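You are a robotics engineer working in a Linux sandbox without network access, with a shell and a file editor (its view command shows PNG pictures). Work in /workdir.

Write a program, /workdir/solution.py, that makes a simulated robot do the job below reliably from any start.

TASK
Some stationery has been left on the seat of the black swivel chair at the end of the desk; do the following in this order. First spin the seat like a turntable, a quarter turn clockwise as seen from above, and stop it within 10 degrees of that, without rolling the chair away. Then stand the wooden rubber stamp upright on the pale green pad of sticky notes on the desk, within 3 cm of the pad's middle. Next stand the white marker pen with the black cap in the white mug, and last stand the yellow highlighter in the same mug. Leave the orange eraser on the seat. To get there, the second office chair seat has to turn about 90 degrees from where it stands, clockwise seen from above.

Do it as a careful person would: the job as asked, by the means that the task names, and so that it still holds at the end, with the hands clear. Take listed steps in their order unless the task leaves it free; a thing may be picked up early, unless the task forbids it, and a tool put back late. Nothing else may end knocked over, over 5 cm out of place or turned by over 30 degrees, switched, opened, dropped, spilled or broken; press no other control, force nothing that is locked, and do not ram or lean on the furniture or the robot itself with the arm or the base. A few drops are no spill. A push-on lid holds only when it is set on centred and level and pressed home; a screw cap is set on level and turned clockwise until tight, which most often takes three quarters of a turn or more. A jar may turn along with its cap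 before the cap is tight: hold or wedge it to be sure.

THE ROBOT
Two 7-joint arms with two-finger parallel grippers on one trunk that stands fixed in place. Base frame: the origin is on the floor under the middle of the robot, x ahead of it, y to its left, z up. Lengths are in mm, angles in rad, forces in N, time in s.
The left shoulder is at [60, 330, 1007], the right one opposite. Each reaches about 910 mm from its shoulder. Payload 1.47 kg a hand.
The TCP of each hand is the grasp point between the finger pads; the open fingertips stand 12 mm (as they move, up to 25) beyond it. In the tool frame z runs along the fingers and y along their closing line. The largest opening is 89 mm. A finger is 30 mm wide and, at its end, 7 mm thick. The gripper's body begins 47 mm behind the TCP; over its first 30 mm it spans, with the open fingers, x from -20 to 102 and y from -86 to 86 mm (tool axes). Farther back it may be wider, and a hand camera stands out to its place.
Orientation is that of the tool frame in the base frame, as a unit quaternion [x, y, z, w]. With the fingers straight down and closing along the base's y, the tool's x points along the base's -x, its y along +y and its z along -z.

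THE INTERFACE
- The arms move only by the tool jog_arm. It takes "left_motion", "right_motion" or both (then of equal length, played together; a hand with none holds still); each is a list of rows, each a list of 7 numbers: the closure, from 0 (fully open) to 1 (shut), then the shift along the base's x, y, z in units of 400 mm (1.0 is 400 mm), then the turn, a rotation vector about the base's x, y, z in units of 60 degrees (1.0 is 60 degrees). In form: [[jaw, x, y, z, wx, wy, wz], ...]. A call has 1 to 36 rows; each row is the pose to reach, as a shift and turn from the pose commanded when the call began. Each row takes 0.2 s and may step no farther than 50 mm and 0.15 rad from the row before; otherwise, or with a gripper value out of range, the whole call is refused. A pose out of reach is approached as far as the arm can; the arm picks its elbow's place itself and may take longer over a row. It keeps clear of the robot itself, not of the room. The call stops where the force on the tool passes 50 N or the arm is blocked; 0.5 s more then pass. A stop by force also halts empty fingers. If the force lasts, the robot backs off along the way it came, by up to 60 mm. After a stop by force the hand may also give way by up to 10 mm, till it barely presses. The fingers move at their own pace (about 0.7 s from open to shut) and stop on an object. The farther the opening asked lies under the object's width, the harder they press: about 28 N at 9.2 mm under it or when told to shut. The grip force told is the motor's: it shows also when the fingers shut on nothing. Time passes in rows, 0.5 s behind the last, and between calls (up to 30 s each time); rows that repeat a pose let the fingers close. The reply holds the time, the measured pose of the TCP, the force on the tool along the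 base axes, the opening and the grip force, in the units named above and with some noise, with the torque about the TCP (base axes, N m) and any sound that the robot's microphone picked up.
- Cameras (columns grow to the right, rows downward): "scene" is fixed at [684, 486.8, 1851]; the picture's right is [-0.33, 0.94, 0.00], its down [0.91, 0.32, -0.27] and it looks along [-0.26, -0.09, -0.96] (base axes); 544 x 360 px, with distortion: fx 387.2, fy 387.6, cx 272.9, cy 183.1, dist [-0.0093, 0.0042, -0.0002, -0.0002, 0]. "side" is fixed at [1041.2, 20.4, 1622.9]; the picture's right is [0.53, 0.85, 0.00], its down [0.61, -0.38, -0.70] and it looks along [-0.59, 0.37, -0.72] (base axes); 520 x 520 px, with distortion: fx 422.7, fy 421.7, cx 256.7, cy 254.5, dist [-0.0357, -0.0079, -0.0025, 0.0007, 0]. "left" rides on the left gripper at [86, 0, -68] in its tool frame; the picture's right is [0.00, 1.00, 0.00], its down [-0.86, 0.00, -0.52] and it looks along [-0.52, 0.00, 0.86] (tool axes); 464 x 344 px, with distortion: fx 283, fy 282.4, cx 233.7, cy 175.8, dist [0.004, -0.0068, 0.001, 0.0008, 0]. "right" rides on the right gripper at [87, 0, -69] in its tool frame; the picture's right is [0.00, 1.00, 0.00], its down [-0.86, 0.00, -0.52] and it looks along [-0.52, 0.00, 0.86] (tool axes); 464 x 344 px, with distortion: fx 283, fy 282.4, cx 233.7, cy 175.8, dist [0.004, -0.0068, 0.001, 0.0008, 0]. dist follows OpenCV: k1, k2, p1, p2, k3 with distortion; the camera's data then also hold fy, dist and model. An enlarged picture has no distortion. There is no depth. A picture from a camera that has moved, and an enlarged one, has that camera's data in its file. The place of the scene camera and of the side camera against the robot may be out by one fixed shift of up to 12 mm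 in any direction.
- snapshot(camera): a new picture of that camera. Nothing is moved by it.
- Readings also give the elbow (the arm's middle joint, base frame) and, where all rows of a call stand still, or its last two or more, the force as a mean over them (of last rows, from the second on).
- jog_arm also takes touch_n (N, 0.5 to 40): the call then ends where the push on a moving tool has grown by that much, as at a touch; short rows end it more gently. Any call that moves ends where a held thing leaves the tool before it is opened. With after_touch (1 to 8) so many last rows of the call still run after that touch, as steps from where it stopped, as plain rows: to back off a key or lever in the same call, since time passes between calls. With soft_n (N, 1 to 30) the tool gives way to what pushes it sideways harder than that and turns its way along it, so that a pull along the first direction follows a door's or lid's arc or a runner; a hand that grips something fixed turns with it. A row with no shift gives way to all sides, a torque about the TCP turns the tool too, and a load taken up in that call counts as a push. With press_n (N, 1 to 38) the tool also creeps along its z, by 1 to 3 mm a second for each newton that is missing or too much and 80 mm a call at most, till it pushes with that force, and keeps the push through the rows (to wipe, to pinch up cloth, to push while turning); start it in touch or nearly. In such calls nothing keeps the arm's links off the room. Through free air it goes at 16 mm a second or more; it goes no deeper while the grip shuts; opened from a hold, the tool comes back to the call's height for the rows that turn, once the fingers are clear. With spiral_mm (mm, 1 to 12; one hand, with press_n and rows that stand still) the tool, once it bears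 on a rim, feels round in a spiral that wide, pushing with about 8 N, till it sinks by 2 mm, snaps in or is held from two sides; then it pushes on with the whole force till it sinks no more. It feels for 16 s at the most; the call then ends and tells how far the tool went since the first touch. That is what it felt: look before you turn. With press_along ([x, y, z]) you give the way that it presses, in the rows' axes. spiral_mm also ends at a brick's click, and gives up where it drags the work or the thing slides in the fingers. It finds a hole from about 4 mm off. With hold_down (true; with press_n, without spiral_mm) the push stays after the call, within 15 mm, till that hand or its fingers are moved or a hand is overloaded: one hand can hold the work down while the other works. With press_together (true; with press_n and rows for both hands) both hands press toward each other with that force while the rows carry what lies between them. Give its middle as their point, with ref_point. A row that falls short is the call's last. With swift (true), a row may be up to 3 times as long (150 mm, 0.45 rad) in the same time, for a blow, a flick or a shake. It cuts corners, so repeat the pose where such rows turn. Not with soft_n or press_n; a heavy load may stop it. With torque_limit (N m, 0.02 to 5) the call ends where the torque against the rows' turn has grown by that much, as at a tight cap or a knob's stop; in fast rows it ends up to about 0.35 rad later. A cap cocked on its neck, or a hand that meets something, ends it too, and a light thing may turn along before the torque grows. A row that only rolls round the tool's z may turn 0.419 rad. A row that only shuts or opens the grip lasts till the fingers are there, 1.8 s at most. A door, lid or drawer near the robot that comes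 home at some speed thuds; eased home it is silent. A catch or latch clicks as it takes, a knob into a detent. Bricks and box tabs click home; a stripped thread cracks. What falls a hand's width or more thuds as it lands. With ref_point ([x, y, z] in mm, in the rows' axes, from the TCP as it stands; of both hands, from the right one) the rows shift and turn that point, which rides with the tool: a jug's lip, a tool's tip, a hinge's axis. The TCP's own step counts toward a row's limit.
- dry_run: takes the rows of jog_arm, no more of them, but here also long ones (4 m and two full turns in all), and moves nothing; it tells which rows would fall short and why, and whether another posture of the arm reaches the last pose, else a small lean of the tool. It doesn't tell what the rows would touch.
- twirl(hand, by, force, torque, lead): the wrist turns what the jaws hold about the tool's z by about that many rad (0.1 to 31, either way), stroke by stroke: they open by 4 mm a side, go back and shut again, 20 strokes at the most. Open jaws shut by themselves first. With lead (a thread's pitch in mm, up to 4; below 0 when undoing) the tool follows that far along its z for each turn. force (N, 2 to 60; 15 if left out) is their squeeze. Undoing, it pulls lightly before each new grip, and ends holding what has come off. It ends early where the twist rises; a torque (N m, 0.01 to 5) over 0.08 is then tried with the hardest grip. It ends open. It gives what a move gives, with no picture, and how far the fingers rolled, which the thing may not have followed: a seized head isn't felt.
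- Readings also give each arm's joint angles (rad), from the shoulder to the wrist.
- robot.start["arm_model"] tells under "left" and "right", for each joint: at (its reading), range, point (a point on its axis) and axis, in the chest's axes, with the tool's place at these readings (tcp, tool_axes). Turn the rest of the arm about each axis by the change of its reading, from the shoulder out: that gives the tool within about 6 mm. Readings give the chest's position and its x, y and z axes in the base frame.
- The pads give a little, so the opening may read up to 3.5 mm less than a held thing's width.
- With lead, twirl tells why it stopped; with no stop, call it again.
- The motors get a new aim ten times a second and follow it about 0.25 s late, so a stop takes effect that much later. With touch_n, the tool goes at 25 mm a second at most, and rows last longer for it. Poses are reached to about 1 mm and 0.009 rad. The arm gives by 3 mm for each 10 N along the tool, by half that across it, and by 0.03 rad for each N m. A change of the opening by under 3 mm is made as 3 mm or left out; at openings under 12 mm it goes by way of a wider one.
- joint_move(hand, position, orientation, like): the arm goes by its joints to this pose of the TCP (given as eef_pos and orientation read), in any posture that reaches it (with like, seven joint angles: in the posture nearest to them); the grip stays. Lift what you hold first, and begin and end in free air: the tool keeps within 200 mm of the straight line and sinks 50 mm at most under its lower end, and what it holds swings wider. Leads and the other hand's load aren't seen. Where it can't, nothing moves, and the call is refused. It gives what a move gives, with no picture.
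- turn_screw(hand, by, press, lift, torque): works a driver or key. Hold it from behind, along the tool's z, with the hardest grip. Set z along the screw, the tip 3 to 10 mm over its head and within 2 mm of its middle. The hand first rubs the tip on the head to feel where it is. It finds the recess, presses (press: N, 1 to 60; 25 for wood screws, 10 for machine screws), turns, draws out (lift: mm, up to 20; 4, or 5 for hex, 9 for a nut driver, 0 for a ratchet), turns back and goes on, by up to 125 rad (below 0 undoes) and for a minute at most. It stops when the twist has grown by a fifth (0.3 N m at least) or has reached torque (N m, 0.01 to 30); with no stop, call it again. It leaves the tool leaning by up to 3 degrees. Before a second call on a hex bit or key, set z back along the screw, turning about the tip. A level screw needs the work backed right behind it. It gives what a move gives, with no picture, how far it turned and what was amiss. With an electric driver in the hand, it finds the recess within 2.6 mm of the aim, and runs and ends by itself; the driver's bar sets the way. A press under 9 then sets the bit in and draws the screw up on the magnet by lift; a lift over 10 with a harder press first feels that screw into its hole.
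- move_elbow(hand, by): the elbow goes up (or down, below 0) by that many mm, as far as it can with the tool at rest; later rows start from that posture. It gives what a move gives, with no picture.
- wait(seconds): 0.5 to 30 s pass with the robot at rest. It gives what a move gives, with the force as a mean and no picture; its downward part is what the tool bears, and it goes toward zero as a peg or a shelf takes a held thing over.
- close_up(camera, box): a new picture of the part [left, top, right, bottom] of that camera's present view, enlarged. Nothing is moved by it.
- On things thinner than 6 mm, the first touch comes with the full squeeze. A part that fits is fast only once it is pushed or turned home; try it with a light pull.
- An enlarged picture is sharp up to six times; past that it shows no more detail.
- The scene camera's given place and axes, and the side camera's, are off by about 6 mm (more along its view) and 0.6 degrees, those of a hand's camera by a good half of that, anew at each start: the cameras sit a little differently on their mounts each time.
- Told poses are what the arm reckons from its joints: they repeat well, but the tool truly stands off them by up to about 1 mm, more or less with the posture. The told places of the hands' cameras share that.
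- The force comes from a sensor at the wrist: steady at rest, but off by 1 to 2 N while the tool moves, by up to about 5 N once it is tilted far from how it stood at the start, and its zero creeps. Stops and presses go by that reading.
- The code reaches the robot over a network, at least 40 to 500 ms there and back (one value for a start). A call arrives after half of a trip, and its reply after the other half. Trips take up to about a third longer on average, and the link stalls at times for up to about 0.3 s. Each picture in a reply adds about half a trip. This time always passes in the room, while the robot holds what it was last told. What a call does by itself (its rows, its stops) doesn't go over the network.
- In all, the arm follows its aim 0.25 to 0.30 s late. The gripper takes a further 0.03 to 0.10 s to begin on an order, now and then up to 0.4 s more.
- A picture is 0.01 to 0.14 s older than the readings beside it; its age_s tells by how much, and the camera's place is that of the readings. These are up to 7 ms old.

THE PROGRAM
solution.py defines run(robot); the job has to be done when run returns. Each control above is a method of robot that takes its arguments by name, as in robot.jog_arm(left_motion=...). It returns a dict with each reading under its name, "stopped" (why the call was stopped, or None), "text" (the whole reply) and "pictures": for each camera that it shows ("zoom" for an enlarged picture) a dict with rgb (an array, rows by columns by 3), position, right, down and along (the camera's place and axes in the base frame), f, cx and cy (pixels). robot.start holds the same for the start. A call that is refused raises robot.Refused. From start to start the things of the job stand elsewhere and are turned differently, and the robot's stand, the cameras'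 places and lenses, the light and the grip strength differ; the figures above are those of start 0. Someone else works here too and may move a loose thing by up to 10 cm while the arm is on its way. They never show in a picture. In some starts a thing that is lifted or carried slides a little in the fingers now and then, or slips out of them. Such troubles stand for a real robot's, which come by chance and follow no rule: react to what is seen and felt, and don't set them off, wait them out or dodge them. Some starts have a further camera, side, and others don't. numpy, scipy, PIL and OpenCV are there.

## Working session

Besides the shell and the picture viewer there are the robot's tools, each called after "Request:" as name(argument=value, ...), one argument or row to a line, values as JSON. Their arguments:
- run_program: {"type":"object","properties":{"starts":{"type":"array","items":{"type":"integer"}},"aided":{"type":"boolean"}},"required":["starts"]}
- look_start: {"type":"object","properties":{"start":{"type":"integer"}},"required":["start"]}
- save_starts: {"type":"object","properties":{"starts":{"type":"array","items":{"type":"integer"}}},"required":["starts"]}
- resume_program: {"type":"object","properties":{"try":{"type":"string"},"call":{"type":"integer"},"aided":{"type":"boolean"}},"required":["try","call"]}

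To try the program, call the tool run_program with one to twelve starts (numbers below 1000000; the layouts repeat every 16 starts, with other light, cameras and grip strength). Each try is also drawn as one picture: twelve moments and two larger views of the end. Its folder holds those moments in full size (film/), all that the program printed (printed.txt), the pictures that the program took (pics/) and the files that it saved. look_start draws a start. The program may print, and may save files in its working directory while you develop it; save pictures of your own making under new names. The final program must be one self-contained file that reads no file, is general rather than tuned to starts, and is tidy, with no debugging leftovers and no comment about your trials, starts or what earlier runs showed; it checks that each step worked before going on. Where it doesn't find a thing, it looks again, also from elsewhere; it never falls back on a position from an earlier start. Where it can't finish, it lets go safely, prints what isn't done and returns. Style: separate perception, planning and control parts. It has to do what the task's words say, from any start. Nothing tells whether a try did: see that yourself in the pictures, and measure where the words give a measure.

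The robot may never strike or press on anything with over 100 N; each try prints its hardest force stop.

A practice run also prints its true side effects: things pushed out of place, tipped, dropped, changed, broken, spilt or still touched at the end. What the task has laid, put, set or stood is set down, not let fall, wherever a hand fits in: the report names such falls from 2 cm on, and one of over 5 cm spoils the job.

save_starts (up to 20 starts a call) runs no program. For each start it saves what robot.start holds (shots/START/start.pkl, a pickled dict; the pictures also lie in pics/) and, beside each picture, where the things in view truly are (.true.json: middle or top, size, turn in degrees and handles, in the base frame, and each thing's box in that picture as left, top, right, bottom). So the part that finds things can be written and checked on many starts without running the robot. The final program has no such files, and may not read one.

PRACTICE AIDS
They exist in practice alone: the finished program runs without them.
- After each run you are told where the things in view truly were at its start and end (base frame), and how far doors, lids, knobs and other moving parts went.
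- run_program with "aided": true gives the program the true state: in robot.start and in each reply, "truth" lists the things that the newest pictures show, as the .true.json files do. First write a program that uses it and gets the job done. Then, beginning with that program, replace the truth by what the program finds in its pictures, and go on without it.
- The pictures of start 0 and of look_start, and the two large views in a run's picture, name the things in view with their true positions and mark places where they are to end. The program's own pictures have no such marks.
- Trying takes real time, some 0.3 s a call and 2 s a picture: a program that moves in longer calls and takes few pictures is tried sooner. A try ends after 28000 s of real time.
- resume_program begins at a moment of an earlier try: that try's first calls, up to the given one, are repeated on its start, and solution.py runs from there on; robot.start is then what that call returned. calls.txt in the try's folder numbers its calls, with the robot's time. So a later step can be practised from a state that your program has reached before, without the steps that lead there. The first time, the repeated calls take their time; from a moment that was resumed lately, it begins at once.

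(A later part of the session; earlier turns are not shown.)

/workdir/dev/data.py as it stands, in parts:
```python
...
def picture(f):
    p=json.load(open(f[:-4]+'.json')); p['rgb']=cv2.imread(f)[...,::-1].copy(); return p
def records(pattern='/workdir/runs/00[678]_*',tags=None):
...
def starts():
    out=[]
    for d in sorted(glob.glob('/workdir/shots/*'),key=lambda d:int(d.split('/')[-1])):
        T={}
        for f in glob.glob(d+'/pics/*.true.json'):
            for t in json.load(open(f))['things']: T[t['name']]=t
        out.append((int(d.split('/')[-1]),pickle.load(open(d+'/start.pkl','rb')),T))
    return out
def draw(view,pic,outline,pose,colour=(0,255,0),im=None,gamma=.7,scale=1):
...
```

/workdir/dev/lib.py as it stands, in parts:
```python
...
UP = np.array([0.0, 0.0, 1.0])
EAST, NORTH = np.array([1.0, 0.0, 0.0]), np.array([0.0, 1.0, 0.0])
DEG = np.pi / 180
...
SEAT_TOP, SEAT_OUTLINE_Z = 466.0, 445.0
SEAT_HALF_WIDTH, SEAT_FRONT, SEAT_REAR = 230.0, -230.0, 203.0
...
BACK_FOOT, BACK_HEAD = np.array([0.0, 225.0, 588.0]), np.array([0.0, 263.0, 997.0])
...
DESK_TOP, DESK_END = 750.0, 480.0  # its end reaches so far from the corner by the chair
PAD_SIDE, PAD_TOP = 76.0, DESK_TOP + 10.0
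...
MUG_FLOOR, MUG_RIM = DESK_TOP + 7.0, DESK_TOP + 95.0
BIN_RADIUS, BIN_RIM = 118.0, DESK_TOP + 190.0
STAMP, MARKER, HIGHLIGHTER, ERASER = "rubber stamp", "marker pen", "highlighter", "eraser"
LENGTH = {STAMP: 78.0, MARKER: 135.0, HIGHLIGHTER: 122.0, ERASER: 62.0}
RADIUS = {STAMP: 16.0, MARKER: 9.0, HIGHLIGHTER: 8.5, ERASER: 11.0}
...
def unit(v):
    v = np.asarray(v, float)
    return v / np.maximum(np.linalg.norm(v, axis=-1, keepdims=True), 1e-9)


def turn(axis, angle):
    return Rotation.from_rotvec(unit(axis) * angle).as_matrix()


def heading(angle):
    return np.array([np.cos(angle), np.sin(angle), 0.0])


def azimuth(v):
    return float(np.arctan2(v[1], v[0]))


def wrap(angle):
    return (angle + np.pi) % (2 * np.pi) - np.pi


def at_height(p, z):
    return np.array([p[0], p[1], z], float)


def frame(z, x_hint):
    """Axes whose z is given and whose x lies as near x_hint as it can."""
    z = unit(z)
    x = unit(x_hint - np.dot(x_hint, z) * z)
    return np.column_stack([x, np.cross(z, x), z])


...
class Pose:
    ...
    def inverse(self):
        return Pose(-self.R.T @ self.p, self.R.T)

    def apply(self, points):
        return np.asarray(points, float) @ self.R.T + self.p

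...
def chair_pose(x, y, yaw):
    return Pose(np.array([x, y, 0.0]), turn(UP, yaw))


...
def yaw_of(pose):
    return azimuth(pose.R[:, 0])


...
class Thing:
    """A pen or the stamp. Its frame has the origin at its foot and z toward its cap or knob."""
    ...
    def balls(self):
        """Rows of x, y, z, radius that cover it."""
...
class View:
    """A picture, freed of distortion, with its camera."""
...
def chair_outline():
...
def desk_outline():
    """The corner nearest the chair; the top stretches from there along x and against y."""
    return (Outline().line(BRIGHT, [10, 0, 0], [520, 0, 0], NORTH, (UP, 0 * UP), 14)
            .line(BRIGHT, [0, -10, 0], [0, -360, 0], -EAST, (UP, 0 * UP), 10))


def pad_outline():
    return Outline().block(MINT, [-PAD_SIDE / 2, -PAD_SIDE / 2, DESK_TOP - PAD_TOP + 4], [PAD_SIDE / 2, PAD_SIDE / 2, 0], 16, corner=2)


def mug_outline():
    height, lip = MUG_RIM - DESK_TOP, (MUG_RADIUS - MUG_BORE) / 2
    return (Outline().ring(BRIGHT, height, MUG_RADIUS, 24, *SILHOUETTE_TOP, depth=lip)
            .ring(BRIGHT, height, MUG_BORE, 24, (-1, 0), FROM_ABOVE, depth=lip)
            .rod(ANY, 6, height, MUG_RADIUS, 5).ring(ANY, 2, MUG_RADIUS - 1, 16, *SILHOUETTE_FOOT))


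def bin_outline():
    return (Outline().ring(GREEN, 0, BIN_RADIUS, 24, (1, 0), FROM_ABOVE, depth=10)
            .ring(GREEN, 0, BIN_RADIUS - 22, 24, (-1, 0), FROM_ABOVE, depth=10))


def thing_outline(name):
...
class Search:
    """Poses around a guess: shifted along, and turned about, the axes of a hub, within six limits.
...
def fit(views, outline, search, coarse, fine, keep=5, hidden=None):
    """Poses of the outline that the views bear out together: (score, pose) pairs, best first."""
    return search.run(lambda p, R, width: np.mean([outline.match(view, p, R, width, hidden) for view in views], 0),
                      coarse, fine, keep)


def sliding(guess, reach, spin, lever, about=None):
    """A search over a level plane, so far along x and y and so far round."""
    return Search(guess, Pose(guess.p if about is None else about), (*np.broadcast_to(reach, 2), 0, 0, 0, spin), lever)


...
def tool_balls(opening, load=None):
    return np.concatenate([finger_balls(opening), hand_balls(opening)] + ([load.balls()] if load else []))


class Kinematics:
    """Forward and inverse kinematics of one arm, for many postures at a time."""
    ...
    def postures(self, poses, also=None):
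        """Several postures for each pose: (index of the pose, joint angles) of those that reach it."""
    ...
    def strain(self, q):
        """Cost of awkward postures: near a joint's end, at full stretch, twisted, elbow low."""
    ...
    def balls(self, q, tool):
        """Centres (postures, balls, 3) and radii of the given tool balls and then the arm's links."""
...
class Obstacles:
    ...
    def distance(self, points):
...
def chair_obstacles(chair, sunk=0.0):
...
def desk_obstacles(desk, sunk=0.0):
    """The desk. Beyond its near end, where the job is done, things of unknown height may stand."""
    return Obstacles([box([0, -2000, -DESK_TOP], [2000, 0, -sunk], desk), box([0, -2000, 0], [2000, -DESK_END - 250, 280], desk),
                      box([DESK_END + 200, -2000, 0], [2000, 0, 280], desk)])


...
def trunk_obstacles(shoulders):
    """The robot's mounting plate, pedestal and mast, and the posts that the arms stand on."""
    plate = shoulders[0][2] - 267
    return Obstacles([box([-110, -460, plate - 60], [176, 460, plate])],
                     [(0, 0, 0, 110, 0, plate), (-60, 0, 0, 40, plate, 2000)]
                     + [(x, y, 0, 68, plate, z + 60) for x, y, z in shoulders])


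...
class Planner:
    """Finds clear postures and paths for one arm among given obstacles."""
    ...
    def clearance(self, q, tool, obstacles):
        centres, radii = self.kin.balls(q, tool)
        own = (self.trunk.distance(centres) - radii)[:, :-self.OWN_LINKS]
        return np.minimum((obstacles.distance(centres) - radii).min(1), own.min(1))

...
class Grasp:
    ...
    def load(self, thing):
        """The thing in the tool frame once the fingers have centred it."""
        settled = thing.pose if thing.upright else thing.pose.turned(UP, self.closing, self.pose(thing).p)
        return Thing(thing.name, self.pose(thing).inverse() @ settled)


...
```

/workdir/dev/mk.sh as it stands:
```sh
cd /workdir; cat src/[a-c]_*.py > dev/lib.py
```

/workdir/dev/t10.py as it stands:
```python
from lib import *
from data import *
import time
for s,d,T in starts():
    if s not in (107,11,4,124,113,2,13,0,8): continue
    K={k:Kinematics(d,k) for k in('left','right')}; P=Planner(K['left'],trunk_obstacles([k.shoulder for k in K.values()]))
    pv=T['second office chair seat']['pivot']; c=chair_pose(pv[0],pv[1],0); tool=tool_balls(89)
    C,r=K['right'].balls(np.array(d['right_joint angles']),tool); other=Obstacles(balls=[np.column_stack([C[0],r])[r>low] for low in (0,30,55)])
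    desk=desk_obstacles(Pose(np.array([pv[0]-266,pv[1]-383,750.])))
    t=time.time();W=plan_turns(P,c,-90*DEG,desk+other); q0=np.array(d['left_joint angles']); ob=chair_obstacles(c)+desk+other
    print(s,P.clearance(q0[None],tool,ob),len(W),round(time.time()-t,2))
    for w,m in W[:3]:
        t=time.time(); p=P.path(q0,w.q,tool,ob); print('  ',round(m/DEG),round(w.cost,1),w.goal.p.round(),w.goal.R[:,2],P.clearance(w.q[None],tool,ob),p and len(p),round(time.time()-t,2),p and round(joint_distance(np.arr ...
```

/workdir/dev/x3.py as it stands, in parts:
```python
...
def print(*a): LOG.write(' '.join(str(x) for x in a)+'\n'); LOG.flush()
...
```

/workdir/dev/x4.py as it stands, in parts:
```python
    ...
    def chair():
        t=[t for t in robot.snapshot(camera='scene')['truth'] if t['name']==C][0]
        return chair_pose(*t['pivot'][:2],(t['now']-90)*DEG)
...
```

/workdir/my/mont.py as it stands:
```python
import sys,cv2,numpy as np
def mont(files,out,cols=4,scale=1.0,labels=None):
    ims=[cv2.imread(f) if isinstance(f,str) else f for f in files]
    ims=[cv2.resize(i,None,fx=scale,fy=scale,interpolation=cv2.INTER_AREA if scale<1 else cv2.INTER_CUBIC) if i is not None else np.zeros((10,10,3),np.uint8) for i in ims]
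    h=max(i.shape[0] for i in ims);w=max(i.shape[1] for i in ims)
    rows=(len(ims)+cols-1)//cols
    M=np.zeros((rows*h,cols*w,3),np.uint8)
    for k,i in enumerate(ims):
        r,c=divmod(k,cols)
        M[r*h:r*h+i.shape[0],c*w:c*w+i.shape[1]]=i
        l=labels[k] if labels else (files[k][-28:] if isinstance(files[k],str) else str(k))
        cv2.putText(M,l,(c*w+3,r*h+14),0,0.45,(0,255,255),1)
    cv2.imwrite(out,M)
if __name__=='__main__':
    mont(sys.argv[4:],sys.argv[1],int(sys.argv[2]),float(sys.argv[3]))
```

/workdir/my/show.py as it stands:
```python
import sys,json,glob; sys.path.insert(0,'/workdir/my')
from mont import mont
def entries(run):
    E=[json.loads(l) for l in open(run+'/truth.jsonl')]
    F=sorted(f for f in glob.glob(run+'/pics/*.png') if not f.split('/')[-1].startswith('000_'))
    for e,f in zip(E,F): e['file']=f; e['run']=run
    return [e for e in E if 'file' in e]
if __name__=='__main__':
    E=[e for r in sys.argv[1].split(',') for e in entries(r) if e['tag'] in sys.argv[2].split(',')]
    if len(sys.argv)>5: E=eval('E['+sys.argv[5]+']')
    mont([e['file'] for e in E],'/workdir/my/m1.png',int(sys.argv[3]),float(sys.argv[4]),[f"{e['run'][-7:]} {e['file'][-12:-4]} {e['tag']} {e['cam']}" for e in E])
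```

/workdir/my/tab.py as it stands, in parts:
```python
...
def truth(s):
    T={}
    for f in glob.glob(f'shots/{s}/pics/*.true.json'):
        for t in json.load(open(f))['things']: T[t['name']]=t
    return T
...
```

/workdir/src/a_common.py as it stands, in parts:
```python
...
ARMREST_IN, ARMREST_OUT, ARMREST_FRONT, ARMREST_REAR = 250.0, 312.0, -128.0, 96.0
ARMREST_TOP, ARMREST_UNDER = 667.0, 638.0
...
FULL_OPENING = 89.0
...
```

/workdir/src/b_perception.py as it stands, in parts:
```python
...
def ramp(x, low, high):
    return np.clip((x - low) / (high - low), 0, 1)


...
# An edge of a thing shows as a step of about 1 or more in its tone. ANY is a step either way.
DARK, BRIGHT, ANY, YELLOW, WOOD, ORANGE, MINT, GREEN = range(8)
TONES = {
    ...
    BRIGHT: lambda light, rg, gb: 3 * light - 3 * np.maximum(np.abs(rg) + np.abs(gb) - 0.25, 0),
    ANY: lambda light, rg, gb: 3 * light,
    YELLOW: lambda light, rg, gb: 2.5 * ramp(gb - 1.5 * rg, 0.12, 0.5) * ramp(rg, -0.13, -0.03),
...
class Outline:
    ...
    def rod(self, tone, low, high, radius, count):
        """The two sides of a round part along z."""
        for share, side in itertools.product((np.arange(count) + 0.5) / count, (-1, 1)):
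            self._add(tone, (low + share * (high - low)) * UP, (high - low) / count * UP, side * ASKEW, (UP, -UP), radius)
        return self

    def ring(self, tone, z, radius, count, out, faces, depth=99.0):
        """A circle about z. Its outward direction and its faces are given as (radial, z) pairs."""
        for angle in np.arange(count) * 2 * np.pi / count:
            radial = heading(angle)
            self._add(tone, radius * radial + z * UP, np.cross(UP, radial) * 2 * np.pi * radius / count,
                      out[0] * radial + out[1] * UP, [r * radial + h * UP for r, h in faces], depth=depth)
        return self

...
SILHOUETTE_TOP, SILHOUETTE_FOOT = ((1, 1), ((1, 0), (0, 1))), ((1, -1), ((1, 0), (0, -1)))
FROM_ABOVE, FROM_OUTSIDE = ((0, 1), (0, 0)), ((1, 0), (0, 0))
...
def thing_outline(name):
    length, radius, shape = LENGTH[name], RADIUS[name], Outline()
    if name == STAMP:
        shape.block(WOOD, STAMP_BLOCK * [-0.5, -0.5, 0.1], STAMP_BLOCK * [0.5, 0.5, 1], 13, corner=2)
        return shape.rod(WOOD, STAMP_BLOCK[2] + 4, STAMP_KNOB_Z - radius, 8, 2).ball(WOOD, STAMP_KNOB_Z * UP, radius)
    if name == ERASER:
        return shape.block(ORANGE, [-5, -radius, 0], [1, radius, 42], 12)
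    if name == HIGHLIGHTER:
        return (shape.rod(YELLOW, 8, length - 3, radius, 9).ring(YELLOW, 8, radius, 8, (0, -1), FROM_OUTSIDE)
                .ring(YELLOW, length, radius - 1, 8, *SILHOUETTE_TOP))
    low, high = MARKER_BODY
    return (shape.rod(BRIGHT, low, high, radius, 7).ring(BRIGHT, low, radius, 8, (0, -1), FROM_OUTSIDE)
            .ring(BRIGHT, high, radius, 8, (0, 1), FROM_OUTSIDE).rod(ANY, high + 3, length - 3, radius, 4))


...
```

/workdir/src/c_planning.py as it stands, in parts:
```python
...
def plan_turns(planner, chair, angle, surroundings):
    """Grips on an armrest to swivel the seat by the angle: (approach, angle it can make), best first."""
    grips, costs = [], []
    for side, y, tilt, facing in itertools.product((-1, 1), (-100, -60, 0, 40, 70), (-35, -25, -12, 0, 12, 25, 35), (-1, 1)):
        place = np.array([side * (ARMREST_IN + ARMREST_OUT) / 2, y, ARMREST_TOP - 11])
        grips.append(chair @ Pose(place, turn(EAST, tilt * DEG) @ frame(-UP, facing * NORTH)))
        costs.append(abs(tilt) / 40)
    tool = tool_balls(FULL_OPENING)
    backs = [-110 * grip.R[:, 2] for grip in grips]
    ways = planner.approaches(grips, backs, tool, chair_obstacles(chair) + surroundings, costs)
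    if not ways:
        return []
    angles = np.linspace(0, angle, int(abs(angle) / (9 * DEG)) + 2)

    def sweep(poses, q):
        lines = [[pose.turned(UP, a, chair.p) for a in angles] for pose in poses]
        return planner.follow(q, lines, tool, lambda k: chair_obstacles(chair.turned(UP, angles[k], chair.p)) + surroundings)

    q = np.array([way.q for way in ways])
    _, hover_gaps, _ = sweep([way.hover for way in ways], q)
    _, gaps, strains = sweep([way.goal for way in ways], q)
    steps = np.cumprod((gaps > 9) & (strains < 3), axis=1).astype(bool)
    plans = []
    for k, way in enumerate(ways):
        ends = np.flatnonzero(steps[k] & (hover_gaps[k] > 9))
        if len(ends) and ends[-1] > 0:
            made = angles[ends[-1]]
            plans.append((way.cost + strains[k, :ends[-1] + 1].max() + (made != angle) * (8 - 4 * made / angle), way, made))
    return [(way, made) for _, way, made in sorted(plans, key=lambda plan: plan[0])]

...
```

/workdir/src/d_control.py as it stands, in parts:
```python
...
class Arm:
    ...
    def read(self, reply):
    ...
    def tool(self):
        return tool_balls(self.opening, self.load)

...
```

```bash
cd /workdir/dev; cat > t17.py <<'E'
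from lib import *
from data import *
d,T=[(d,T) for s,d,T in starts() if s==4][0]
K={k:Kinematics(d,k) for k in('left','right')}; P=Planner(K['left'],trunk_obstacles([k.shoulder for k in K.values()]))
pv=T['second office chair seat']['pivot']; chair=chair_pose(pv[0],pv[1],0); tool=tool_balls(89)
desk=desk_obstacles(Pose(np.array([pv[0]-266,pv[1]-383,750.])))
ob=chair_obstacles(chair)+desk
def rep(tag,g):
    i,q=P.kin.postures([g])
    if not len(q): return
    gap=P.clearance(q,tool,ob); k=gap.argmax(); C,r=P.kin.balls(q[k],tool)
    a=(ob.distance(C)-r)[0]; b=(P.trunk.distance(C)-r)[0][:-3]
    if gap[k]>-12: print(tag,'gap %.0f strain %.1f'%(gap[k],P.kin.strain(q[k])[0]),'room %.0f ball %d'%(a.min(),a.argmin()),'trunk %.0f ball %d'%(b.min(),b.argmin()),len(tool))
for y,tilt,facing in itertools.product((70,85),(0,12,25,35,45,55),(-1,1)):
    rep(('near',y,tilt,facing),chair@Pose(np.array([-281,y,656.]),turn(EAST,-tilt*DEG)@frame(-UP,facing*NORTH)))
for y,down,facing in itertools.product((-90,60),(0,15,25),(-1,1)):
    rep(('farside',y,down,facing),chair@Pose(np.array([265,y,652.]),turn(NORTH,down*DEG)@frame(EAST,facing*NORTH)))
for y,lean,facing in itertools.product((-90,60),(0,15,25),(-1,1)):
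    rep(('fartop',y,lean,facing),chair@Pose(np.array([281,y,656.]),turn(NORTH,-lean*DEG)@frame(-UP,facing*NORTH)))
for x,tilt,facing in itertools.product((-160,-80,0,80),(-25,0,25),(-1,1)):
    rep(('back',x,tilt,facing),chair@Pose(BACK_HEAD+[x,0,0],turn(NORTH,-tilt*DEG)@frame(-UP,facing*EAST)))
E
python3 t17.py; grep -h "turn force\|^seat" ../runs/006_start4/log.txt ../runs/006_start4/printed.txt; head -12 ../runs/008_start116/log.txt | cut -c1-150; python3 - <<'E'
import json
for r in ('006_start4','008_start116'):
  for l in open(f'/workdir/runs/{r}/truth.jsonl'):
    e=json.loads(l)
    if e['tag']=='armrest': print(r,e['state']['left_eef_pos'],e['state']['left_orientation'])
E
```

```text
('near', 70, 0, -1) gap -10 strain 1.4 room 13 ball 1 trunk -10 ball 41 51
('near', 70, 0, 1) gap -10 strain 0.8 room 13 ball 15 trunk -10 ball 47 51
('near', 70, 12, -1) gap -1 strain 1.2 room 13 ball 25 trunk -1 ball 11 51
('near', 70, 12, 1) gap -1 strain 0.5 room 13 ball 24 trunk -1 ball 17 51
('near', 70, 25, -1) gap 4 strain 0.8 room 13 ball 15 trunk 4 ball 11 51
('near', 70, 25, 1) gap 4 strain 0.1 room 13 ball 15 trunk 4 ball 17 51
('near', 70, 35, -1) gap 9 strain 0.8 room 11 ball 33 trunk 9 ball 11 51
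('near', 70, 35, 1) gap 9 strain 0.0 room 11 ball 33 trunk 9 ball 17 51
('near', 70, 45, -1) gap 4 strain 0.8 room 4 ball 50 trunk 9 ball 10 51
('near', 70, 45, 1) gap 4 strain 0.0 room 4 ball 44 trunk 9 ball 16 51
('near', 70, 55, -1) gap 2 strain 0.8 room 2 ball 50 trunk 9 ball 10 51
('near', 70, 55, 1) gap 2 strain 0.0 room 2 ball 44 trunk 9 ball 16 51
('near', 85, 0, -1) gap 2 strain 1.4 room 13 ball 24 trunk 2 ball 41 51
('near', 85, 0, 1) gap 2 strain 0.7 room 13 ball 15 trunk 2 ball 47 51
('near', 85, 12, -1) gap 13 strain 0.6 room 13 ball 24 trunk 14 ball 11 51
('near', 85, 12, 1) gap 13 strain 0.3 room 13 ball 9 trunk 14 ball 17 51
('near', 85, 25, -1) gap 13 strain 0.8 room 13 ball 24 trunk 17 ball 10 51
('near', 85, 25, 1) gap 13 strain 0.1 room 13 ball 15 trunk 17 ball 16 51
('near', 85, 35, -1) gap 9 strain 0.1 room 9 ball 50 trunk 18 ball 10 51
('near', 85, 35, 1) gap 9 strain 0.0 room 9 ball 44 trunk 18 ball 16 51
('near', 85, 45, -1) gap 2 strain 0.7 room 2 ball 50 trunk 20 ball 10 51
('near', 85, 45, 1) gap 2 strain 0.0 room 2 ball 44 trunk 20 ball 16 51
('near', 85, 55, -1) gap 2 strain 0.7 room 2 ball 50 trunk 18 ball 9 51
('near', 85, 55, 1) gap 2 strain 0.0 room 2 ball 44 trunk 18 ball 15 51
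('farside', -90, 0, -1) gap 28 strain 2.7 room 28 ball 30 trunk 201 ball 55 51
('farside', -90, 0, 1) gap 28 strain 2.7 room 28 ball 30 trunk 200 ball 55 51
('farside', -90, 15, -1) gap 25 strain 1.9 room 25 ball 24 trunk 262 ball 55 51
('farside', -90, 15, 1) gap 25 strain 1.8 room 25 ball 0 trunk 263 ball 55 51
('farside', -90, 25, -1) gap 21 strain 0.0 room 21 ball 15 trunk 243 ball 53 51
('farside', -90, 25, 1) gap 21 strain 0.0 room 21 ball 0 trunk 243 ball 53 51
('farside', 60, 0, -1) gap 21 strain 0.9 room 21 ball 9 trunk 243 ball 53 51
('farside', 60, 0, 1) gap 8 strain 1.0 room 8 ball 36 trunk 245 ball 53 51
('farside', 60, 15, -1) gap 21 strain 0.8 room 21 ball 9 trunk 220 ball 53 51
('farside', 60, 15, 1) gap 10 strain 0.9 room 10 ball 36 trunk 217 ball 53 51
('farside', 60, 25, -1) gap 21 strain 0.2 room 21 ball 15 trunk 228 ball 53 51
('farside', 60, 25, 1) gap 11 strain 0.3 room 11 ball 36 trunk 225 ball 53 51
('fartop', -90, 15, -1) gap 9 strain 0.0 room 9 ball 0 trunk 272 ball 55 51
('fartop', -90, 15, 1) gap 9 strain 0.0 room 9 ball 15 trunk 272 ball 55 51
('fartop', -90, 25, -1) gap 9 strain 0.2 room 9 ball 9 trunk 272 ball 55 51
('fartop', -90, 25, 1) gap 9 strain 0.2 room 9 ball 15 trunk 272 ball 55 51
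('fartop', 60, 15, -1) gap 9 strain 0.0 room 9 ball 9 trunk 274 ball 55 51
('fartop', 60, 15, 1) gap 9 strain 0.0 room 9 ball 15 trunk 274 ball 55 51
('fartop', 60, 25, -1) gap 9 strain 0.0 room 9 ball 0 trunk 271 ball 55 51
('fartop', 60, 25, 1) gap 9 strain 0.2 room 9 ball 24 trunk 274 ball 55 51
('back', -160, -25, -1) gap -5 strain 0.0 room -5 ball 7 trunk 236 ball 55 51
('back', -160, -25, 1) gap -5 strain 0.1 room -5 ball 19 trunk 236 ball 55 51
('back', -160, 0, -1) gap -5 strain 0.1 room -5 ball 1 trunk 214 ball 53 51
('back', -160, 0, 1) gap -5 strain 0.1 room -5 ball 16 trunk 215 ball 53 51
('back', -160, 25, -1) gap -5 strain 0.1 room -5 ball 4 trunk 174 ball 53 51
('back', -160, 25, 1) gap -5 strain 0.1 room -5 ball 22 trunk 173 ball 53 51
('back', -80, -25, -1) gap -5 strain 0.1 room -5 ball 7 trunk 245 ball 55 51
('back', -80, -25, 1) gap -5 strain 0.0 room -5 ball 19 trunk 247 ball 55 51
('back', -80, 0, -1) gap -5 strain 0.1 room -5 ball 1 trunk 231 ball 55 51
('back', -80, 0, 1) gap -5 strain 0.0 room -5 ball 16 trunk 231 ball 55 51
('back', -80, 25, -1) gap -5 strain 0.1 room -5 ball 4 trunk 190 ball 53 51
('back', -80, 25, 1) gap -5 strain 0.1 room -5 ball 22 trunk 196 ball 53 51
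('back', 0, -25, -1) gap -5 strain 0.0 room -5 ball 7 trunk 255 ball 55 51
('back', 0, -25, 1) gap -5 strain 0.0 room -5 ball 19 trunk 255 ball 55 51
('back', 0, 0, -1) gap -5 strain 0.0 room -5 ball 1 trunk 242 ball 55 51
('back', 0, 0, 1) gap -5 strain 0.0 room -5 ball 16 trunk 242 ball 55 51
('back', 0, 25, -1) gap -5 strain 0.1 room -5 ball 4 trunk 221 ball 55 51
('back', 0, 25, 1) gap -5 strain 0.2 room -5 ball 22 trunk 219 ball 55 51
('back', 80, 0, -1) gap -5 strain 0.0 room -5 ball 1 trunk 252 ball 55 51
('back', 80, 0, 1) gap -5 strain 0.0 room -5 ball 25 trunk 252 ball 55 51
('back', 80, 25, -1) gap -5 strain 0.0 room -5 ball 4 trunk 233 ball 55 51
('back', 80, 25, 1) gap -5 strain 0.0 room -5 ball 22 trunk 232 ball 55 51
turn force [-0.2  1.9  1. ] 59.8
seat 16.9
turn force [-1.6 -2.4  1.2] 59.5
seat 0.3
turn force [-0.3  1.1 -0.2] 60.0
seat 16.7
turn force [-1.  -0.6 -0.2] 59.7
seat 0.1
rubber stamp slant 20 Grasp(flipped=False, slant=20, closing=2.792526803190927, roll=0.0) moved 0.0
   touched False grip 31.2 [-0.3 -0.2 -0.3] [ 0.1  0.2 -0.1]
    gripped n 54 open 31.2 off [-0.1 -0.1 -0.4] {'centre': [378.0, 459.0, 505.0], 'size': [62.0, 32.0, 78.0], 'yaw': -180.0, 'tilt': 0, 'foot_top_z': 
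    lifted n 56 open 31.2 off [ 0.1 -0.4 -0.4] {'centre': [386.0, 478.0, 624.0], 'size': [62.0, 32.0, 78.0], 'yaw': -179.0, 'tilt': 1, 'foot_top_z': [
    over n 63 open 31.2 off [-0.3 -0.7  0.4] {'centre': [364.0, -304.0, 859.0], 'size': [62.0, 32.0, 78.0], 'yaw': -134.0, 'tilt': 0, 'foot_top_z': [8
    low n 65 open 31.2 off [-0.7  0.  -0. ] {'centre': [364.0, -303.0, 818.0], 'size': [62.0, 32.0, 78.0], 'yaw': -134.0, 'tilt': 0, 'foot_top_z': [77
   target off [0. 0. 0.]
    down n 67 open 31.2 off [ 0.1 -0.5  0.1] {'centre': [365.0, -304.0, 799.0], 'size': [62.0, 32.0, 78.0], 'yaw': -134.0, 'tilt': 0, 'foot_top_z': [7
006_start4 [219.4, 521.0, 756.0] [0.69, 0.69, -0.154, 0.154]
006_start4 [489.8, 690.5, 765.6] [0.989, 0.147, 0.001, 0.0]
008_start116 [219.1, 521.4, 755.7] [0.69, 0.69, -0.154, 0.154]
008_start116 [491.1, 690.8, 766.2] [0.99, 0.143, 0.0, 0.0]grep: ../runs/006_start4/log.txt: No such file or directory
```

```bash
cd /workdir && python3 - <<'E'
s=open('src/c_planning.py').read()
a=s.index('    grips, costs = [], []\n    for side, y, tilt'); b=s.index('    tool = tool_balls(FULL_OPENING)')
s=s[:a]+'''    tilts = [(along, 0) for along in (-35, -25, -12, 0, 12, 25, 35)] + [(0, -15), (0, 15)]
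    grips, costs = [], []
    for side, y, (along, across), facing in itertools.product((-1, 1), (-100, -50, 0, 55, 80), tilts, (-1, 1)):
        place = np.array([side * (ARMREST_IN + ARMREST_OUT) / 2, y, ARMREST_TOP - 11])
        grips.append(chair @ Pose(place, turn(NORTH, across * DEG) @ turn(EAST, along * DEG) @ frame(-UP, facing * NORTH)))
        costs.append(abs(along) / 40 + abs(across) / 6 + 0.5 * (y > 70))
'''+s[b:]
s=s.replace("(gaps > 9) & (strains < 3)","(gaps > 7) & (strains < 3)")
open('src/c_planning.py','w').write(s)
E
cd dev; sh mk.sh; cd /workdir/dev; python3 t10.py
```

```text
0 [216.28] 79 0.65
   -90 0.6 [219. 505. 656.] [ 0.   -0.21 -0.98] [36.8] 2 0.25 1.14
   -90 0.6 [219. 505. 656.] [ 0.   -0.21 -0.98] [36.8] 2 0.25 1.13
   -90 0.7 [219. 505. 656.] [ 0.   -0.21 -0.98] [36.8] 2 0.23 1.11
2 [113.18] 205 1.33
   -90 0.2 [319. 150. 656.] [ 0.  0. -1.] [69.8] 1 0.01 1.0
   -90 0.2 [319. 150. 656.] [ 0.  0. -1.] [69.75] 1 0.01 1.0
   -90 0.3 [319. 150. 656.] [ 0.  0. -1.] [70.15] 1 0.01 1.0
4 [114.41] 45 0.47
   -90 2.4 [219. 480. 656.] [ 0.   -0.21 -0.98] [30.53] 2 0.22 1.8
   -90 2.4 [219. 480. 656.] [ 0.   -0.21 -0.98] [30.53] 2 0.23 1.89
   -90 2.4 [219. 480. 656.] [ 0.   -0.21 -0.98] [30.53] 4 0.56 1.54
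8 [114.33] 79 0.62
   -90 0.6 [219. 505. 656.] [ 0.   -0.21 -0.98] [36.8] 2 0.34 1.06
   -90 0.6 [219. 505. 656.] [ 0.   -0.21 -0.98] [36.8] 2 0.35 1.05
   -90 0.7 [219. 505. 656.] [ 0.   -0.21 -0.98] [36.8] 2 0.32 1.11
11 [126.69] 46 0.47
   -90 2.4 [219. 480. 656.] [ 0.   -0.21 -0.98] [30.63] 3 0.46 1.45
   -90 2.4 [219. 480. 656.] [ 0.   -0.21 -0.98] [30.63] 3 0.51 1.39
   -90 2.4 [219. 480. 656.] [ 0.   -0.21 -0.98] [30.63] 3 1.11 1.95
13 [170.74] 204 1.33
   -90 0.2 [319. 150. 656.] [ 0.  0. -1.] [70.16] 1 0.01 1.0
   -90 0.2 [319. 150. 656.] [ 0.  0. -1.] [70.12] 1 0.01 1.0
   -90 0.3 [319. 150. 656.] [ 0.  0. -1.] [70.5] 1 0.01 1.0
107 [175.8] 45 0.46
   -90 2.4 [219. 480. 656.] [ 0.   -0.21 -0.98] [30.47] 2 0.46 1.36
   -90 2.4 [219. 480. 656.] [ 0.   -0.21 -0.98] [30.47] 2 0.47 1.32
   -90 2.4 [219. 480. 656.] [ 0.   -0.21 -0.98] [30.47] 3 0.84 1.56
113 [70.54] 78 0.6
   -90 0.6 [219. 505. 656.] [ 0.   -0.21 -0.98] [36.8] 2 0.18 1.19
   -90 0.6 [219. 505. 656.] [ 0.   -0.21 -0.98] [36.8] 2 0.18 1.18
   -90 0.7 [219. 505. 656.] [ 0.   -0.21 -0.98] [36.8] 2 0.2 1.15
124 [181.1] 79 0.61
   -90 0.6 [219. 505. 656.] [ 0.   -0.21 -0.98] [36.8] 2 0.19 1.18
   -90 0.6 [219. 505. 656.] [ 0.   -0.21 -0.98] [36.8] 2 0.18 1.22
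   -90 0.7 [219. 505. 656.] [ 0.   -0.21 -0.98] [36.8] 2 0.24 1.05
```

```bash
cd /workdir && python3 - <<'E'
s=open('src/b_perception.py').read()
s=s.replace('DARK, BRIGHT, ANY, YELLOW, WOOD, ORANGE, MINT, GREEN = range(8)','DARK, BRIGHT, WHITE, ANY, YELLOW, WOOD, ORANGE, MINT, GREEN = range(9)')
s=s.replace('''    ANY: lambda''','''    WHITE: lambda light, rg, gb: 3 * light - 6 * ramp(gb, 0.2, 0.6),
    ANY: lambda''')
s=s.replace('''        return (shape.rod(YELLOW, 8, length - 3, radius, 9).ring(YELLOW, 8, radius, 8, (0, -1), FROM_OUTSIDE)
                .ring(YELLOW, length, radius - 1, 8, *SILHOUETTE_TOP))''','''        return (shape.rod(YELLOW, 8, length - 3, radius, 9).ring(YELLOW, 8, radius, 8, (0, -1), FROM_OUTSIDE)
                .ring(YELLOW, length, radius - 1, 8, *SILHOUETTE_TOP)
                .rod(WHITE, 1, 8, radius - 0.5, 1).ring(WHITE, 0, radius - 1, 8, *SILHOUETTE_FOOT))''')
s=s.replace('''shape.rod(BRIGHT, low, high, radius, 7).ring(BRIGHT, low, radius, 8, (0, -1), FROM_OUTSIDE)
            .ring(BRIGHT, high''','''shape.rod(WHITE, low, high, radius, 7).ring(WHITE, low, radius, 8, (0, -1), FROM_OUTSIDE)
            .ring(WHITE, high''')
open('src/b_perception.py','w').write(s)
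E
cd dev; sh mk.sh; cd /workdir/dev; (python3 t15.py m survey,hover,near 1 > o1 &  python3 t15.py h survey,hover,near 1 > o2; wait); cat o1 o2
```

```text
marker pen 222 0.8361246349575283
hover 26 [0.81 0.86 0.93 0.94] [0.   0.4  0.56 0.62] [ 1.07  4.11  8.18 11.84] [0.09 0.81 1.22 1.45]
hoverz 26 [0.8  0.85 0.91 0.95] [0.   0.37 0.54 0.59] [ 1.01  3.72  7.38 11.77] [0.05 0.51 1.21 1.98]
near 26 [0.74 0.82 0.86 0.91] [0.   0.43 0.55 0.71] [ 0.47  5.76 12.7  50.91] [  0.04   0.58   1.48 179.83]
survey 48 [0.76 0.86 0.91 0.92] [0.   0.56 0.59 0.61] [0.9  4.51 7.56 9.75] [0.04 1.57 2.56 3.84]
survey absent 24 [0.46 0.6  0.61 0.63]
surveyz 48 [0.78 0.87 0.91 0.93] [0.   0.57 0.61 0.64] [ 0.76  4.5   7.59 10.11] [0.04 1.32 2.03 2.58]
surveyz absent 24 [0.46 0.6  0.63 0.65]
51
highlighter 215 0.9547042502913364
hover 24 [0.68 0.82 0.86 0.88] [0. 0. 0. 0.] [ 1.6   3.78  5.72 11.12] [  0.05   0.5    0.95 179.92]
hoverz 24 [0.67 0.86 0.9  0.9 ] [0. 0. 0. 0.] [ 1.48  3.71  9.12 15.18] [  0.07   0.48   1.03 179.56]
near 23 [0.57 0.73 0.85 0.87] [0.   0.   0.   0.28] [ 1.87  3.93 12.22 28.66] [  0.09   0.48   1.71 179.86]
survey 72 [0.33 0.74 0.8  0.83] [0.   0.   0.   0.35] [ 0.51  5.35 10.15 20.06] [  0.     0.91 177.14 179.72]
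surveyz 72 [0.33 0.77 0.84 0.86] [0.   0.   0.   0.37] [ 0.64  5.19 10.04 28.15] [  0.03   0.84   1.66 179.58]
24
```

View /workdir/my/m_m.png

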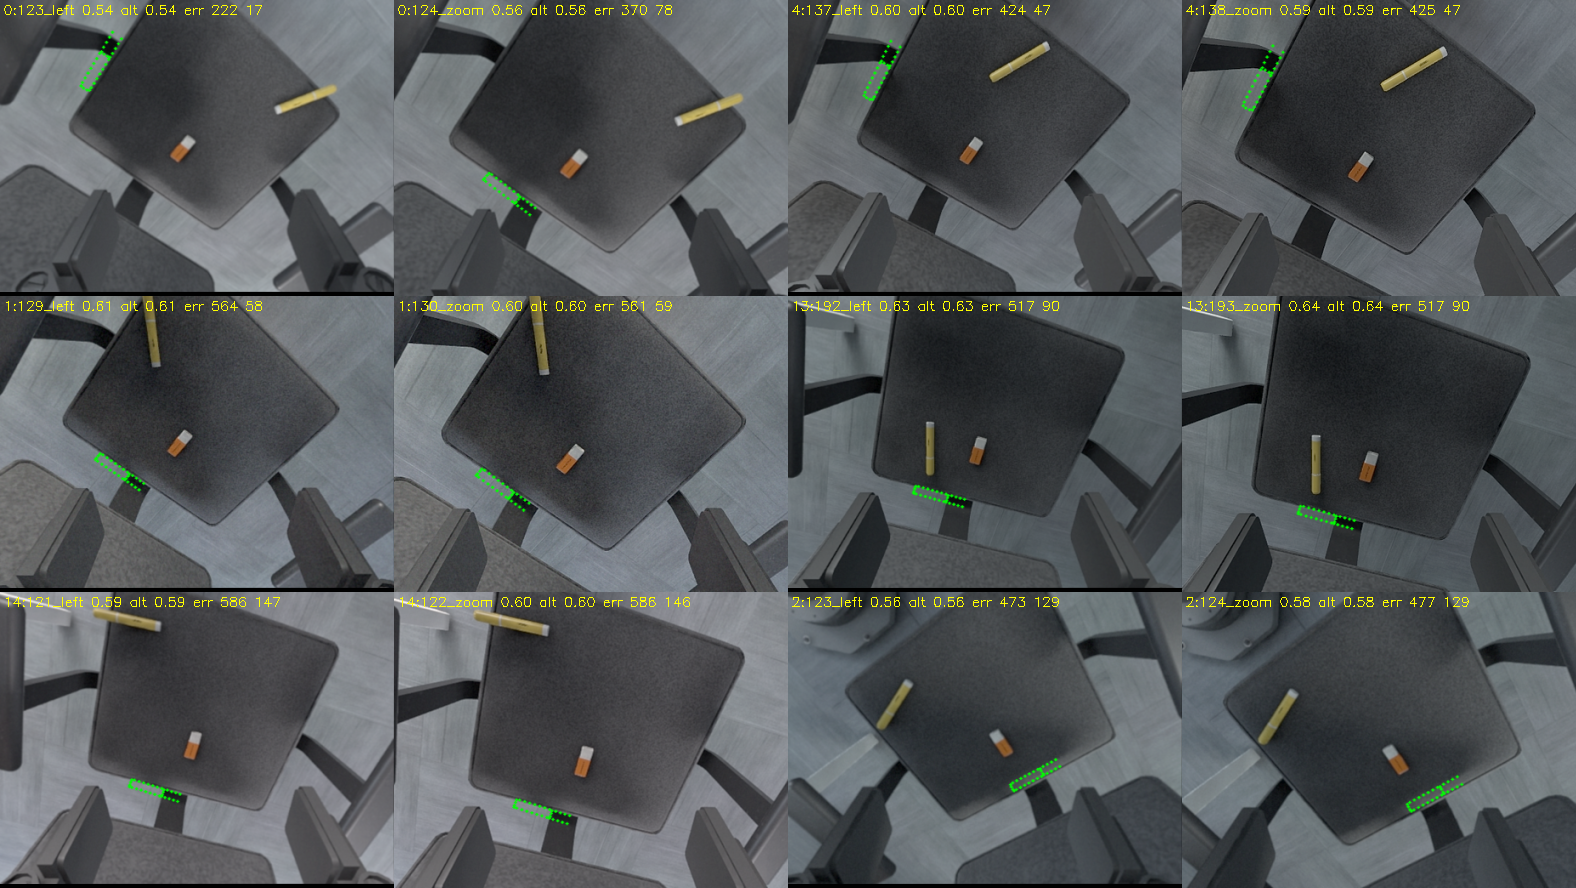

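View /workdir/my/m_h.png

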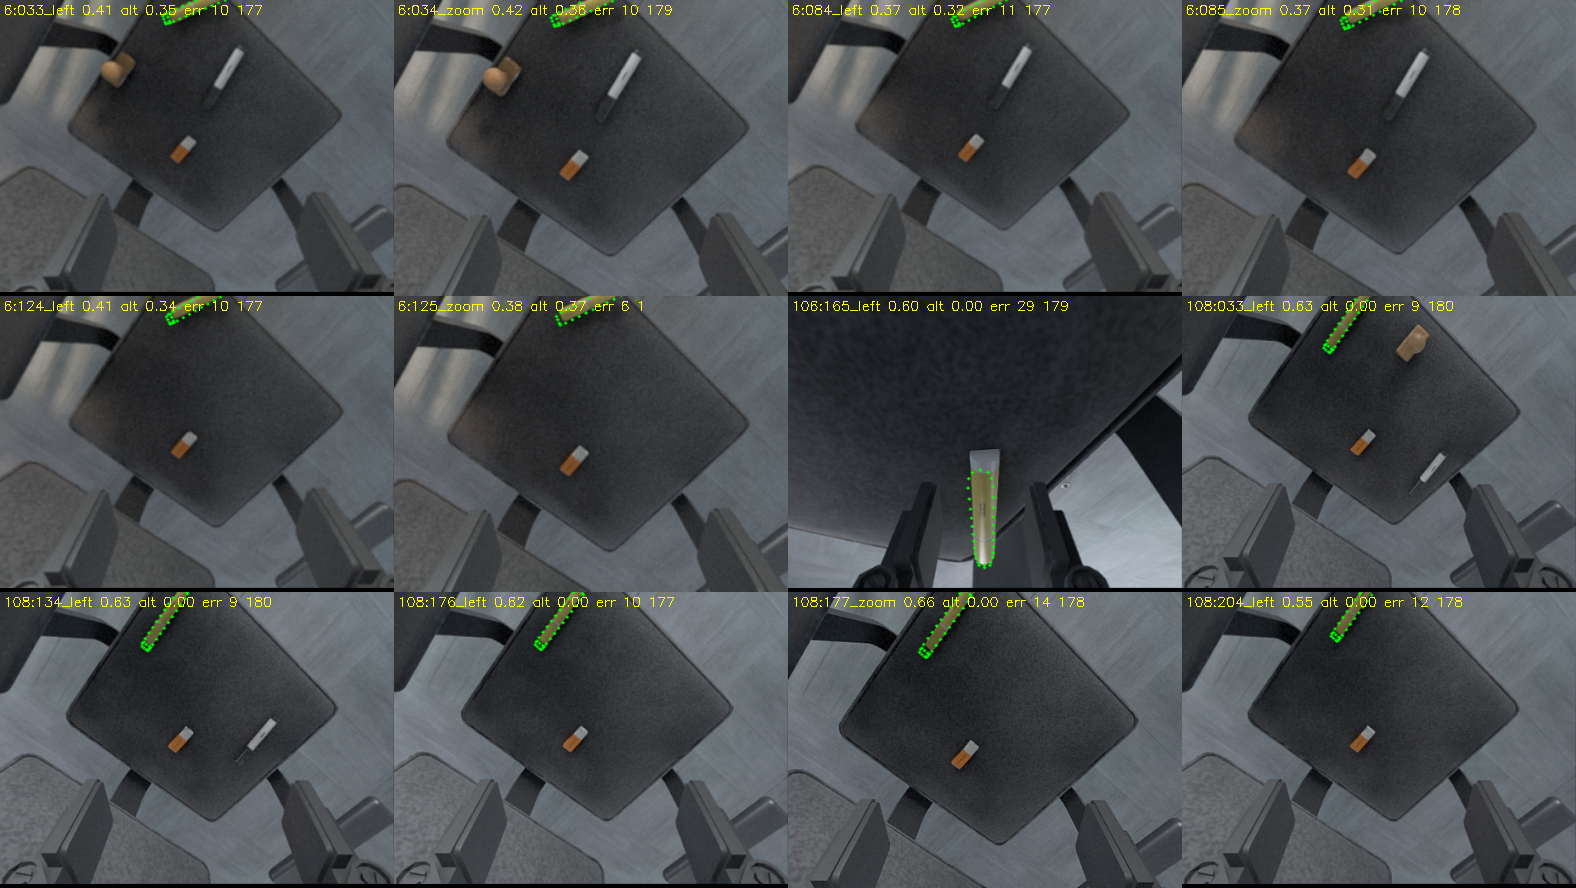

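```bash
cd /workdir && python3 - <<'E'
s=open('src/b_perception.py').read()
a=s.index('def sliding'); 
s=s[:a]+'''def surest(fits, least):
    """The pose of the best fit, if its score is convincing."""
    score, pose = max(fits, key=lambda pair: pair[0])
    return pose if score >= least else None


@dataclass
class Area:
    """A level rectangle: its middle and axes, and how far it reaches along x and y."""
    pose: Pose
    reach: tuple

    def search(self, guess, spin, lever):
        return Search(guess, self.pose, (*self.reach, 0, 0, 0, spin), lever)

    def holds(self, point, slack=0.0):
        return bool(np.all(np.abs(self.pose.inverse().apply(point)[:2]) <= np.add(self.reach, slack)))


def around(place, reach):
    return Area(Pose(np.array(place, float)), (reach, reach))


def seat_area(chair):
    return Area(chair @ Pose(np.array([0, (SEAT_FRONT + SEAT_REAR) / 2, SEAT_TOP])),
                (SEAT_HALF_WIDTH - 15, (SEAT_REAR - SEAT_FRONT) / 2 - 15))


def desk_area(desk):
    return Area(desk @ Pose(np.array([DESK_END / 2, -DESK_END / 2, 0])), (DESK_END / 2, DESK_END / 2))


def find_chair(views, near=None):
    if near is None:
        area = Area(Pose(np.array([560.0, 350.0, 0.0])), (250, 350))
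        return surest(fit(views, chair_outline(), area.search(area.pose, np.pi, 300), 26, 5, keep=8), 0.3)
    return surest(fit(views, chair_outline(), around(near.p, 50).search(near, 30 * DEG, 300), 16, 4, keep=3), 0.3)


def find_desk(views):
    area = Area(Pose(np.array([300.0, 0.0, DESK_TOP])), (170, 280))
    return surest(fit(views, desk_outline(), area.search(area.pose, 0.2, 300), 14, 6), 0.4)


def find_bin(views, desk):
    area = around(at_height(desk.apply([DESK_END, -DESK_END / 2, 0]), BIN_RIM), 330)
    pose = surest(fit(views, bin_outline(), area.search(area.pose, 0, 100), 12, 6), 0.15)
    return pose and pose.p


def find_pad(views, area):
    pose = surest(fit(views, pad_outline(), area.search(Pose(at_height(area.pose.p, PAD_TOP)), np.pi / 4, 40), 9, 2.5), 0.6)
    return pose and pose.p


def find_mug(views, area):
    pose = surest(fit(views, mug_outline(), area.search(Pose(at_height(area.pose.p, DESK_TOP)), 0, 40), 4, 1.5, keep=10), 0.46)
    return pose and at_height(pose.p, MUG_FLOOR)


def resting(name, place, lying):
    """The pose of a thing whose middle is over the place, which is on its support."""
    if not lying:
        return Pose(place)
    height = {STAMP: 15.0, ERASER: 9.0}.get(name, RADIUS[name])
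    return Pose(place + height * UP - EAST * LENGTH[name] / 2, frame(EAST, NORTH if name == STAMP else UP))


CONVINCING = {STAMP: 0.42, MARKER: 0.66, HIGHLIGHTER: 0.45, ERASER: 0.42}


def find_resting(views, name, area):
    """The thing, if it lies on the area or, for the stamp, stands there."""
    fits = []
    for lying in (True, False)[:1 + (name == STAMP)]:
        search = area.search(resting(name, area.pose.p, lying), np.pi if lying else np.pi / 2, LENGTH[name] / 3)
        fits += fit(views, thing_outline(name), search, 8, 2, keep=6)
    pose = surest(fits, CONVINCING[name])
    return pose and Thing(name, pose, area.pose.p[2])


def find_held(views, load, tool):
    """The load in the tool's frame, which may have slid and swung between the fingers."""
    def by_fingers(view, points):
        local = tool.inverse().apply(points)
        return (np.abs(local[..., 0]) < 17) & (local[..., 2] < 27)

    length = LENGTH[load.name]
    search = Search(tool @ load.pose, tool, (24, 0, 14, 0, 30 * DEG, 0), 0.8 * length)
    pose = surest(fit(views, thing_outline(load.name), search, 6, 1.5, keep=4, hidden=by_fingers), 0.0)
    return pose and Thing(load.name, tool.inverse() @ pose)
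'''
open('src/b_perception.py','w').write(s)
E
cd dev; sh mk.sh; cd /workdir/dev; cat > t15.py <<'E'
import lib
from lib import *
from data import *
import time,sys
last={}
def spy(fits,least):
    last['s'],last['p']=max(fits,key=lambda p:p[0]); last['all']=fits; return last['p']
lib.surest=spy
name={'s':STAMP,'m':MARKER,'h':HIGHLIGHTER,'e':ERASER}[sys.argv[1]]; o=thing_outline(name)
rows=[]; ims=[]; lab=[]; t0=time.time()
for e in records(tags=sys.argv[2].split(','))[::int(sys.argv[3])]:
    if e['cam']!='left' or name not in e['T']: continue
    t=e['T'][name]; tr=np.array(t['centre']); p=picture(e['file']); v=View(p); there=tr[2]<510 and name in e['seen']
    C=e['T']['second office chair seat']; pv=C['pivot']
    if e['tag']=='survey':
        if e['zoom']: continue
        area=seat_area(chair_pose(pv[0],pv[1],(C['now']-90)*DEG))
    else:
        if not there or np.linalg.norm((tr-e['state']['left_eef_pos'])[:2])>70: continue
        area=around(at_height(tr+[20,-30,0],SEAT_TOP),100)
    th=find_resting([v],name,area); sc=last['s']; d=th.middle-tr
    ax=heading(t['yaw']*DEG) if name!=STAMP else Rotation.from_quat(e['state']['left_orientation']).as_matrix()[:,0]
    err=np.linalg.norm(d[:2]); lat=abs(np.cross(unit(at_height(ax,0)),d)[2])
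    da=abs(wrap(azimuth(th.axis)-t['yaw']*DEG))/DEG if name!=STAMP else abs(wrap(2*(yaw_of(th.pose)-t['yaw']*DEG)))/2/DEG+100*(not th.upright)
    if name==ERASER: da=180-da
    rows.append((e['tag']+'z'*e['zoom']+' absent'*(not there),sc,lat,err,da))
    if there and (err>14 or sc<CONVINCING[name] or da>20) or (not there and sc>CONVINCING[name]-.05): ims.append(draw(v,p,o,th.pose)); lab.append('%s %.2f err %.0f %.0f'%(e['id'],sc,err,da))
print(name,len(rows),(time.time()-t0)/len(rows),'score lat err angle')
for key in sorted({r[0] for r in rows}):
    R=np.array([r[1:] for r in rows if r[0]==key]); print(key,len(R),*np.percentile(R,[0,50,90,100],axis=0).T[:1 if 'abs' in key else 4])
print(len(ims)); 
if ims: mont(ims[:12],f'../my/m_{sys.argv[1]}.png',4,.85,lab)
E
(python3 t15.py m survey,hover,near 1 > o1; python3 t15.py e survey,hover 1 >> o1) &  (python3 t15.py s survey,hover,near 1 > o2; python3 t15.py h hover,near 1 >> o2); wait; cat o1 o2
```

```text
marker pen 150 0.6181573486328125 score lat err angle
hover 26 [0.81 0.86 0.93 0.94] [0.35 3.39 4.4  5.34] [ 1.07  4.11  8.18 11.84] [0.09 0.81 1.22 1.45]
hoverz 26 [0.8  0.85 0.91 0.95] [0.27 3.16 4.14 5.03] [ 1.01  3.72  7.38 11.77] [0.05 0.51 1.21 1.98]
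near 26 [0.74 0.82 0.86 0.91] [0.07 2.86 4.37 4.98] [ 0.47  5.76 12.7  50.91] [  0.04   0.58   1.48 179.83]
survey 48 [0.76 0.86 0.91 0.92] [0.06 2.76 5.28 6.17] [ 1.02  4.53  7.65 40.61] [  0.04   1.51   2.94 179.36]
survey absent 24 [0.44 0.5  0.59 0.65]
6
eraser 80 0.39194942116737364 score lat err angle
hover 4 [0.46 0.61 0.7  0.7 ] [2.64 3.27 3.91 4.  ] [ 4.2  12.55 21.79 23.28] [  1.12  92.24 179.51 179.98]
hoverz 4 [0.   0.37 0.74 0.74] [  2.79  64.37 125.87 125.87] [ 18.16  85.04 147.65 147.65] [  0.88  87.47 173.43 173.43]
survey 72 [0.5  0.57 0.59 0.61] [0.08 1.95 4.76 7.34] [ 1.44  5.89 15.52 29.27] [  0.97 174.81 179.77 180.  ]
80
rubber stamp 135 1.0060017267862955 score lat err angle
hover 21 [0.55 0.61 0.64 0.68] [0.3  2.4  3.84 7.72] [1.21 3.83 5.68 8.1 ] [0.04 0.77 1.95 2.22]
hoverz 21 [0.57 0.62 0.67 0.7 ] [0.07 2.   3.8  7.75] [1.11 3.34 5.84 8.11] [0.02 0.53 1.48 2.13]
near 21 [0.49 0.59 0.62 0.65] [0.14 2.1  3.18 8.52] [1.31 3.3  5.55 8.83] [0.27 1.51 2.99 3.66]
survey 21 [0.45 0.6  0.66 0.68] [0.22 2.54 5.52 7.79] [0.51 5.19 7.46 9.82] [ 0.12  1.88  4.8  21.25]
survey absent 51 [0.19 0.27 0.3  0.37]
1
highlighter 71 0.36508460447821817 score lat err angle
hover 24 [0.68 0.82 0.86 0.88] [0.5  2.34 3.83 4.55] [ 1.66  3.81  5.69 11.28] [  0.08   0.48   0.98 179.94]
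hoverz 24 [0.67 0.86 0.9  0.9 ] [0.44 2.   3.5  4.59] [ 1.43  3.68  5.81 12.  ] [  0.05   0.51   0.95 179.53]
near 23 [0.57 0.73 0.85 0.87] [0.01 2.43 4.03 5.04] [ 1.82  3.88 12.28 28.46] [  0.06   0.42   1.75 179.8 ]
5
```

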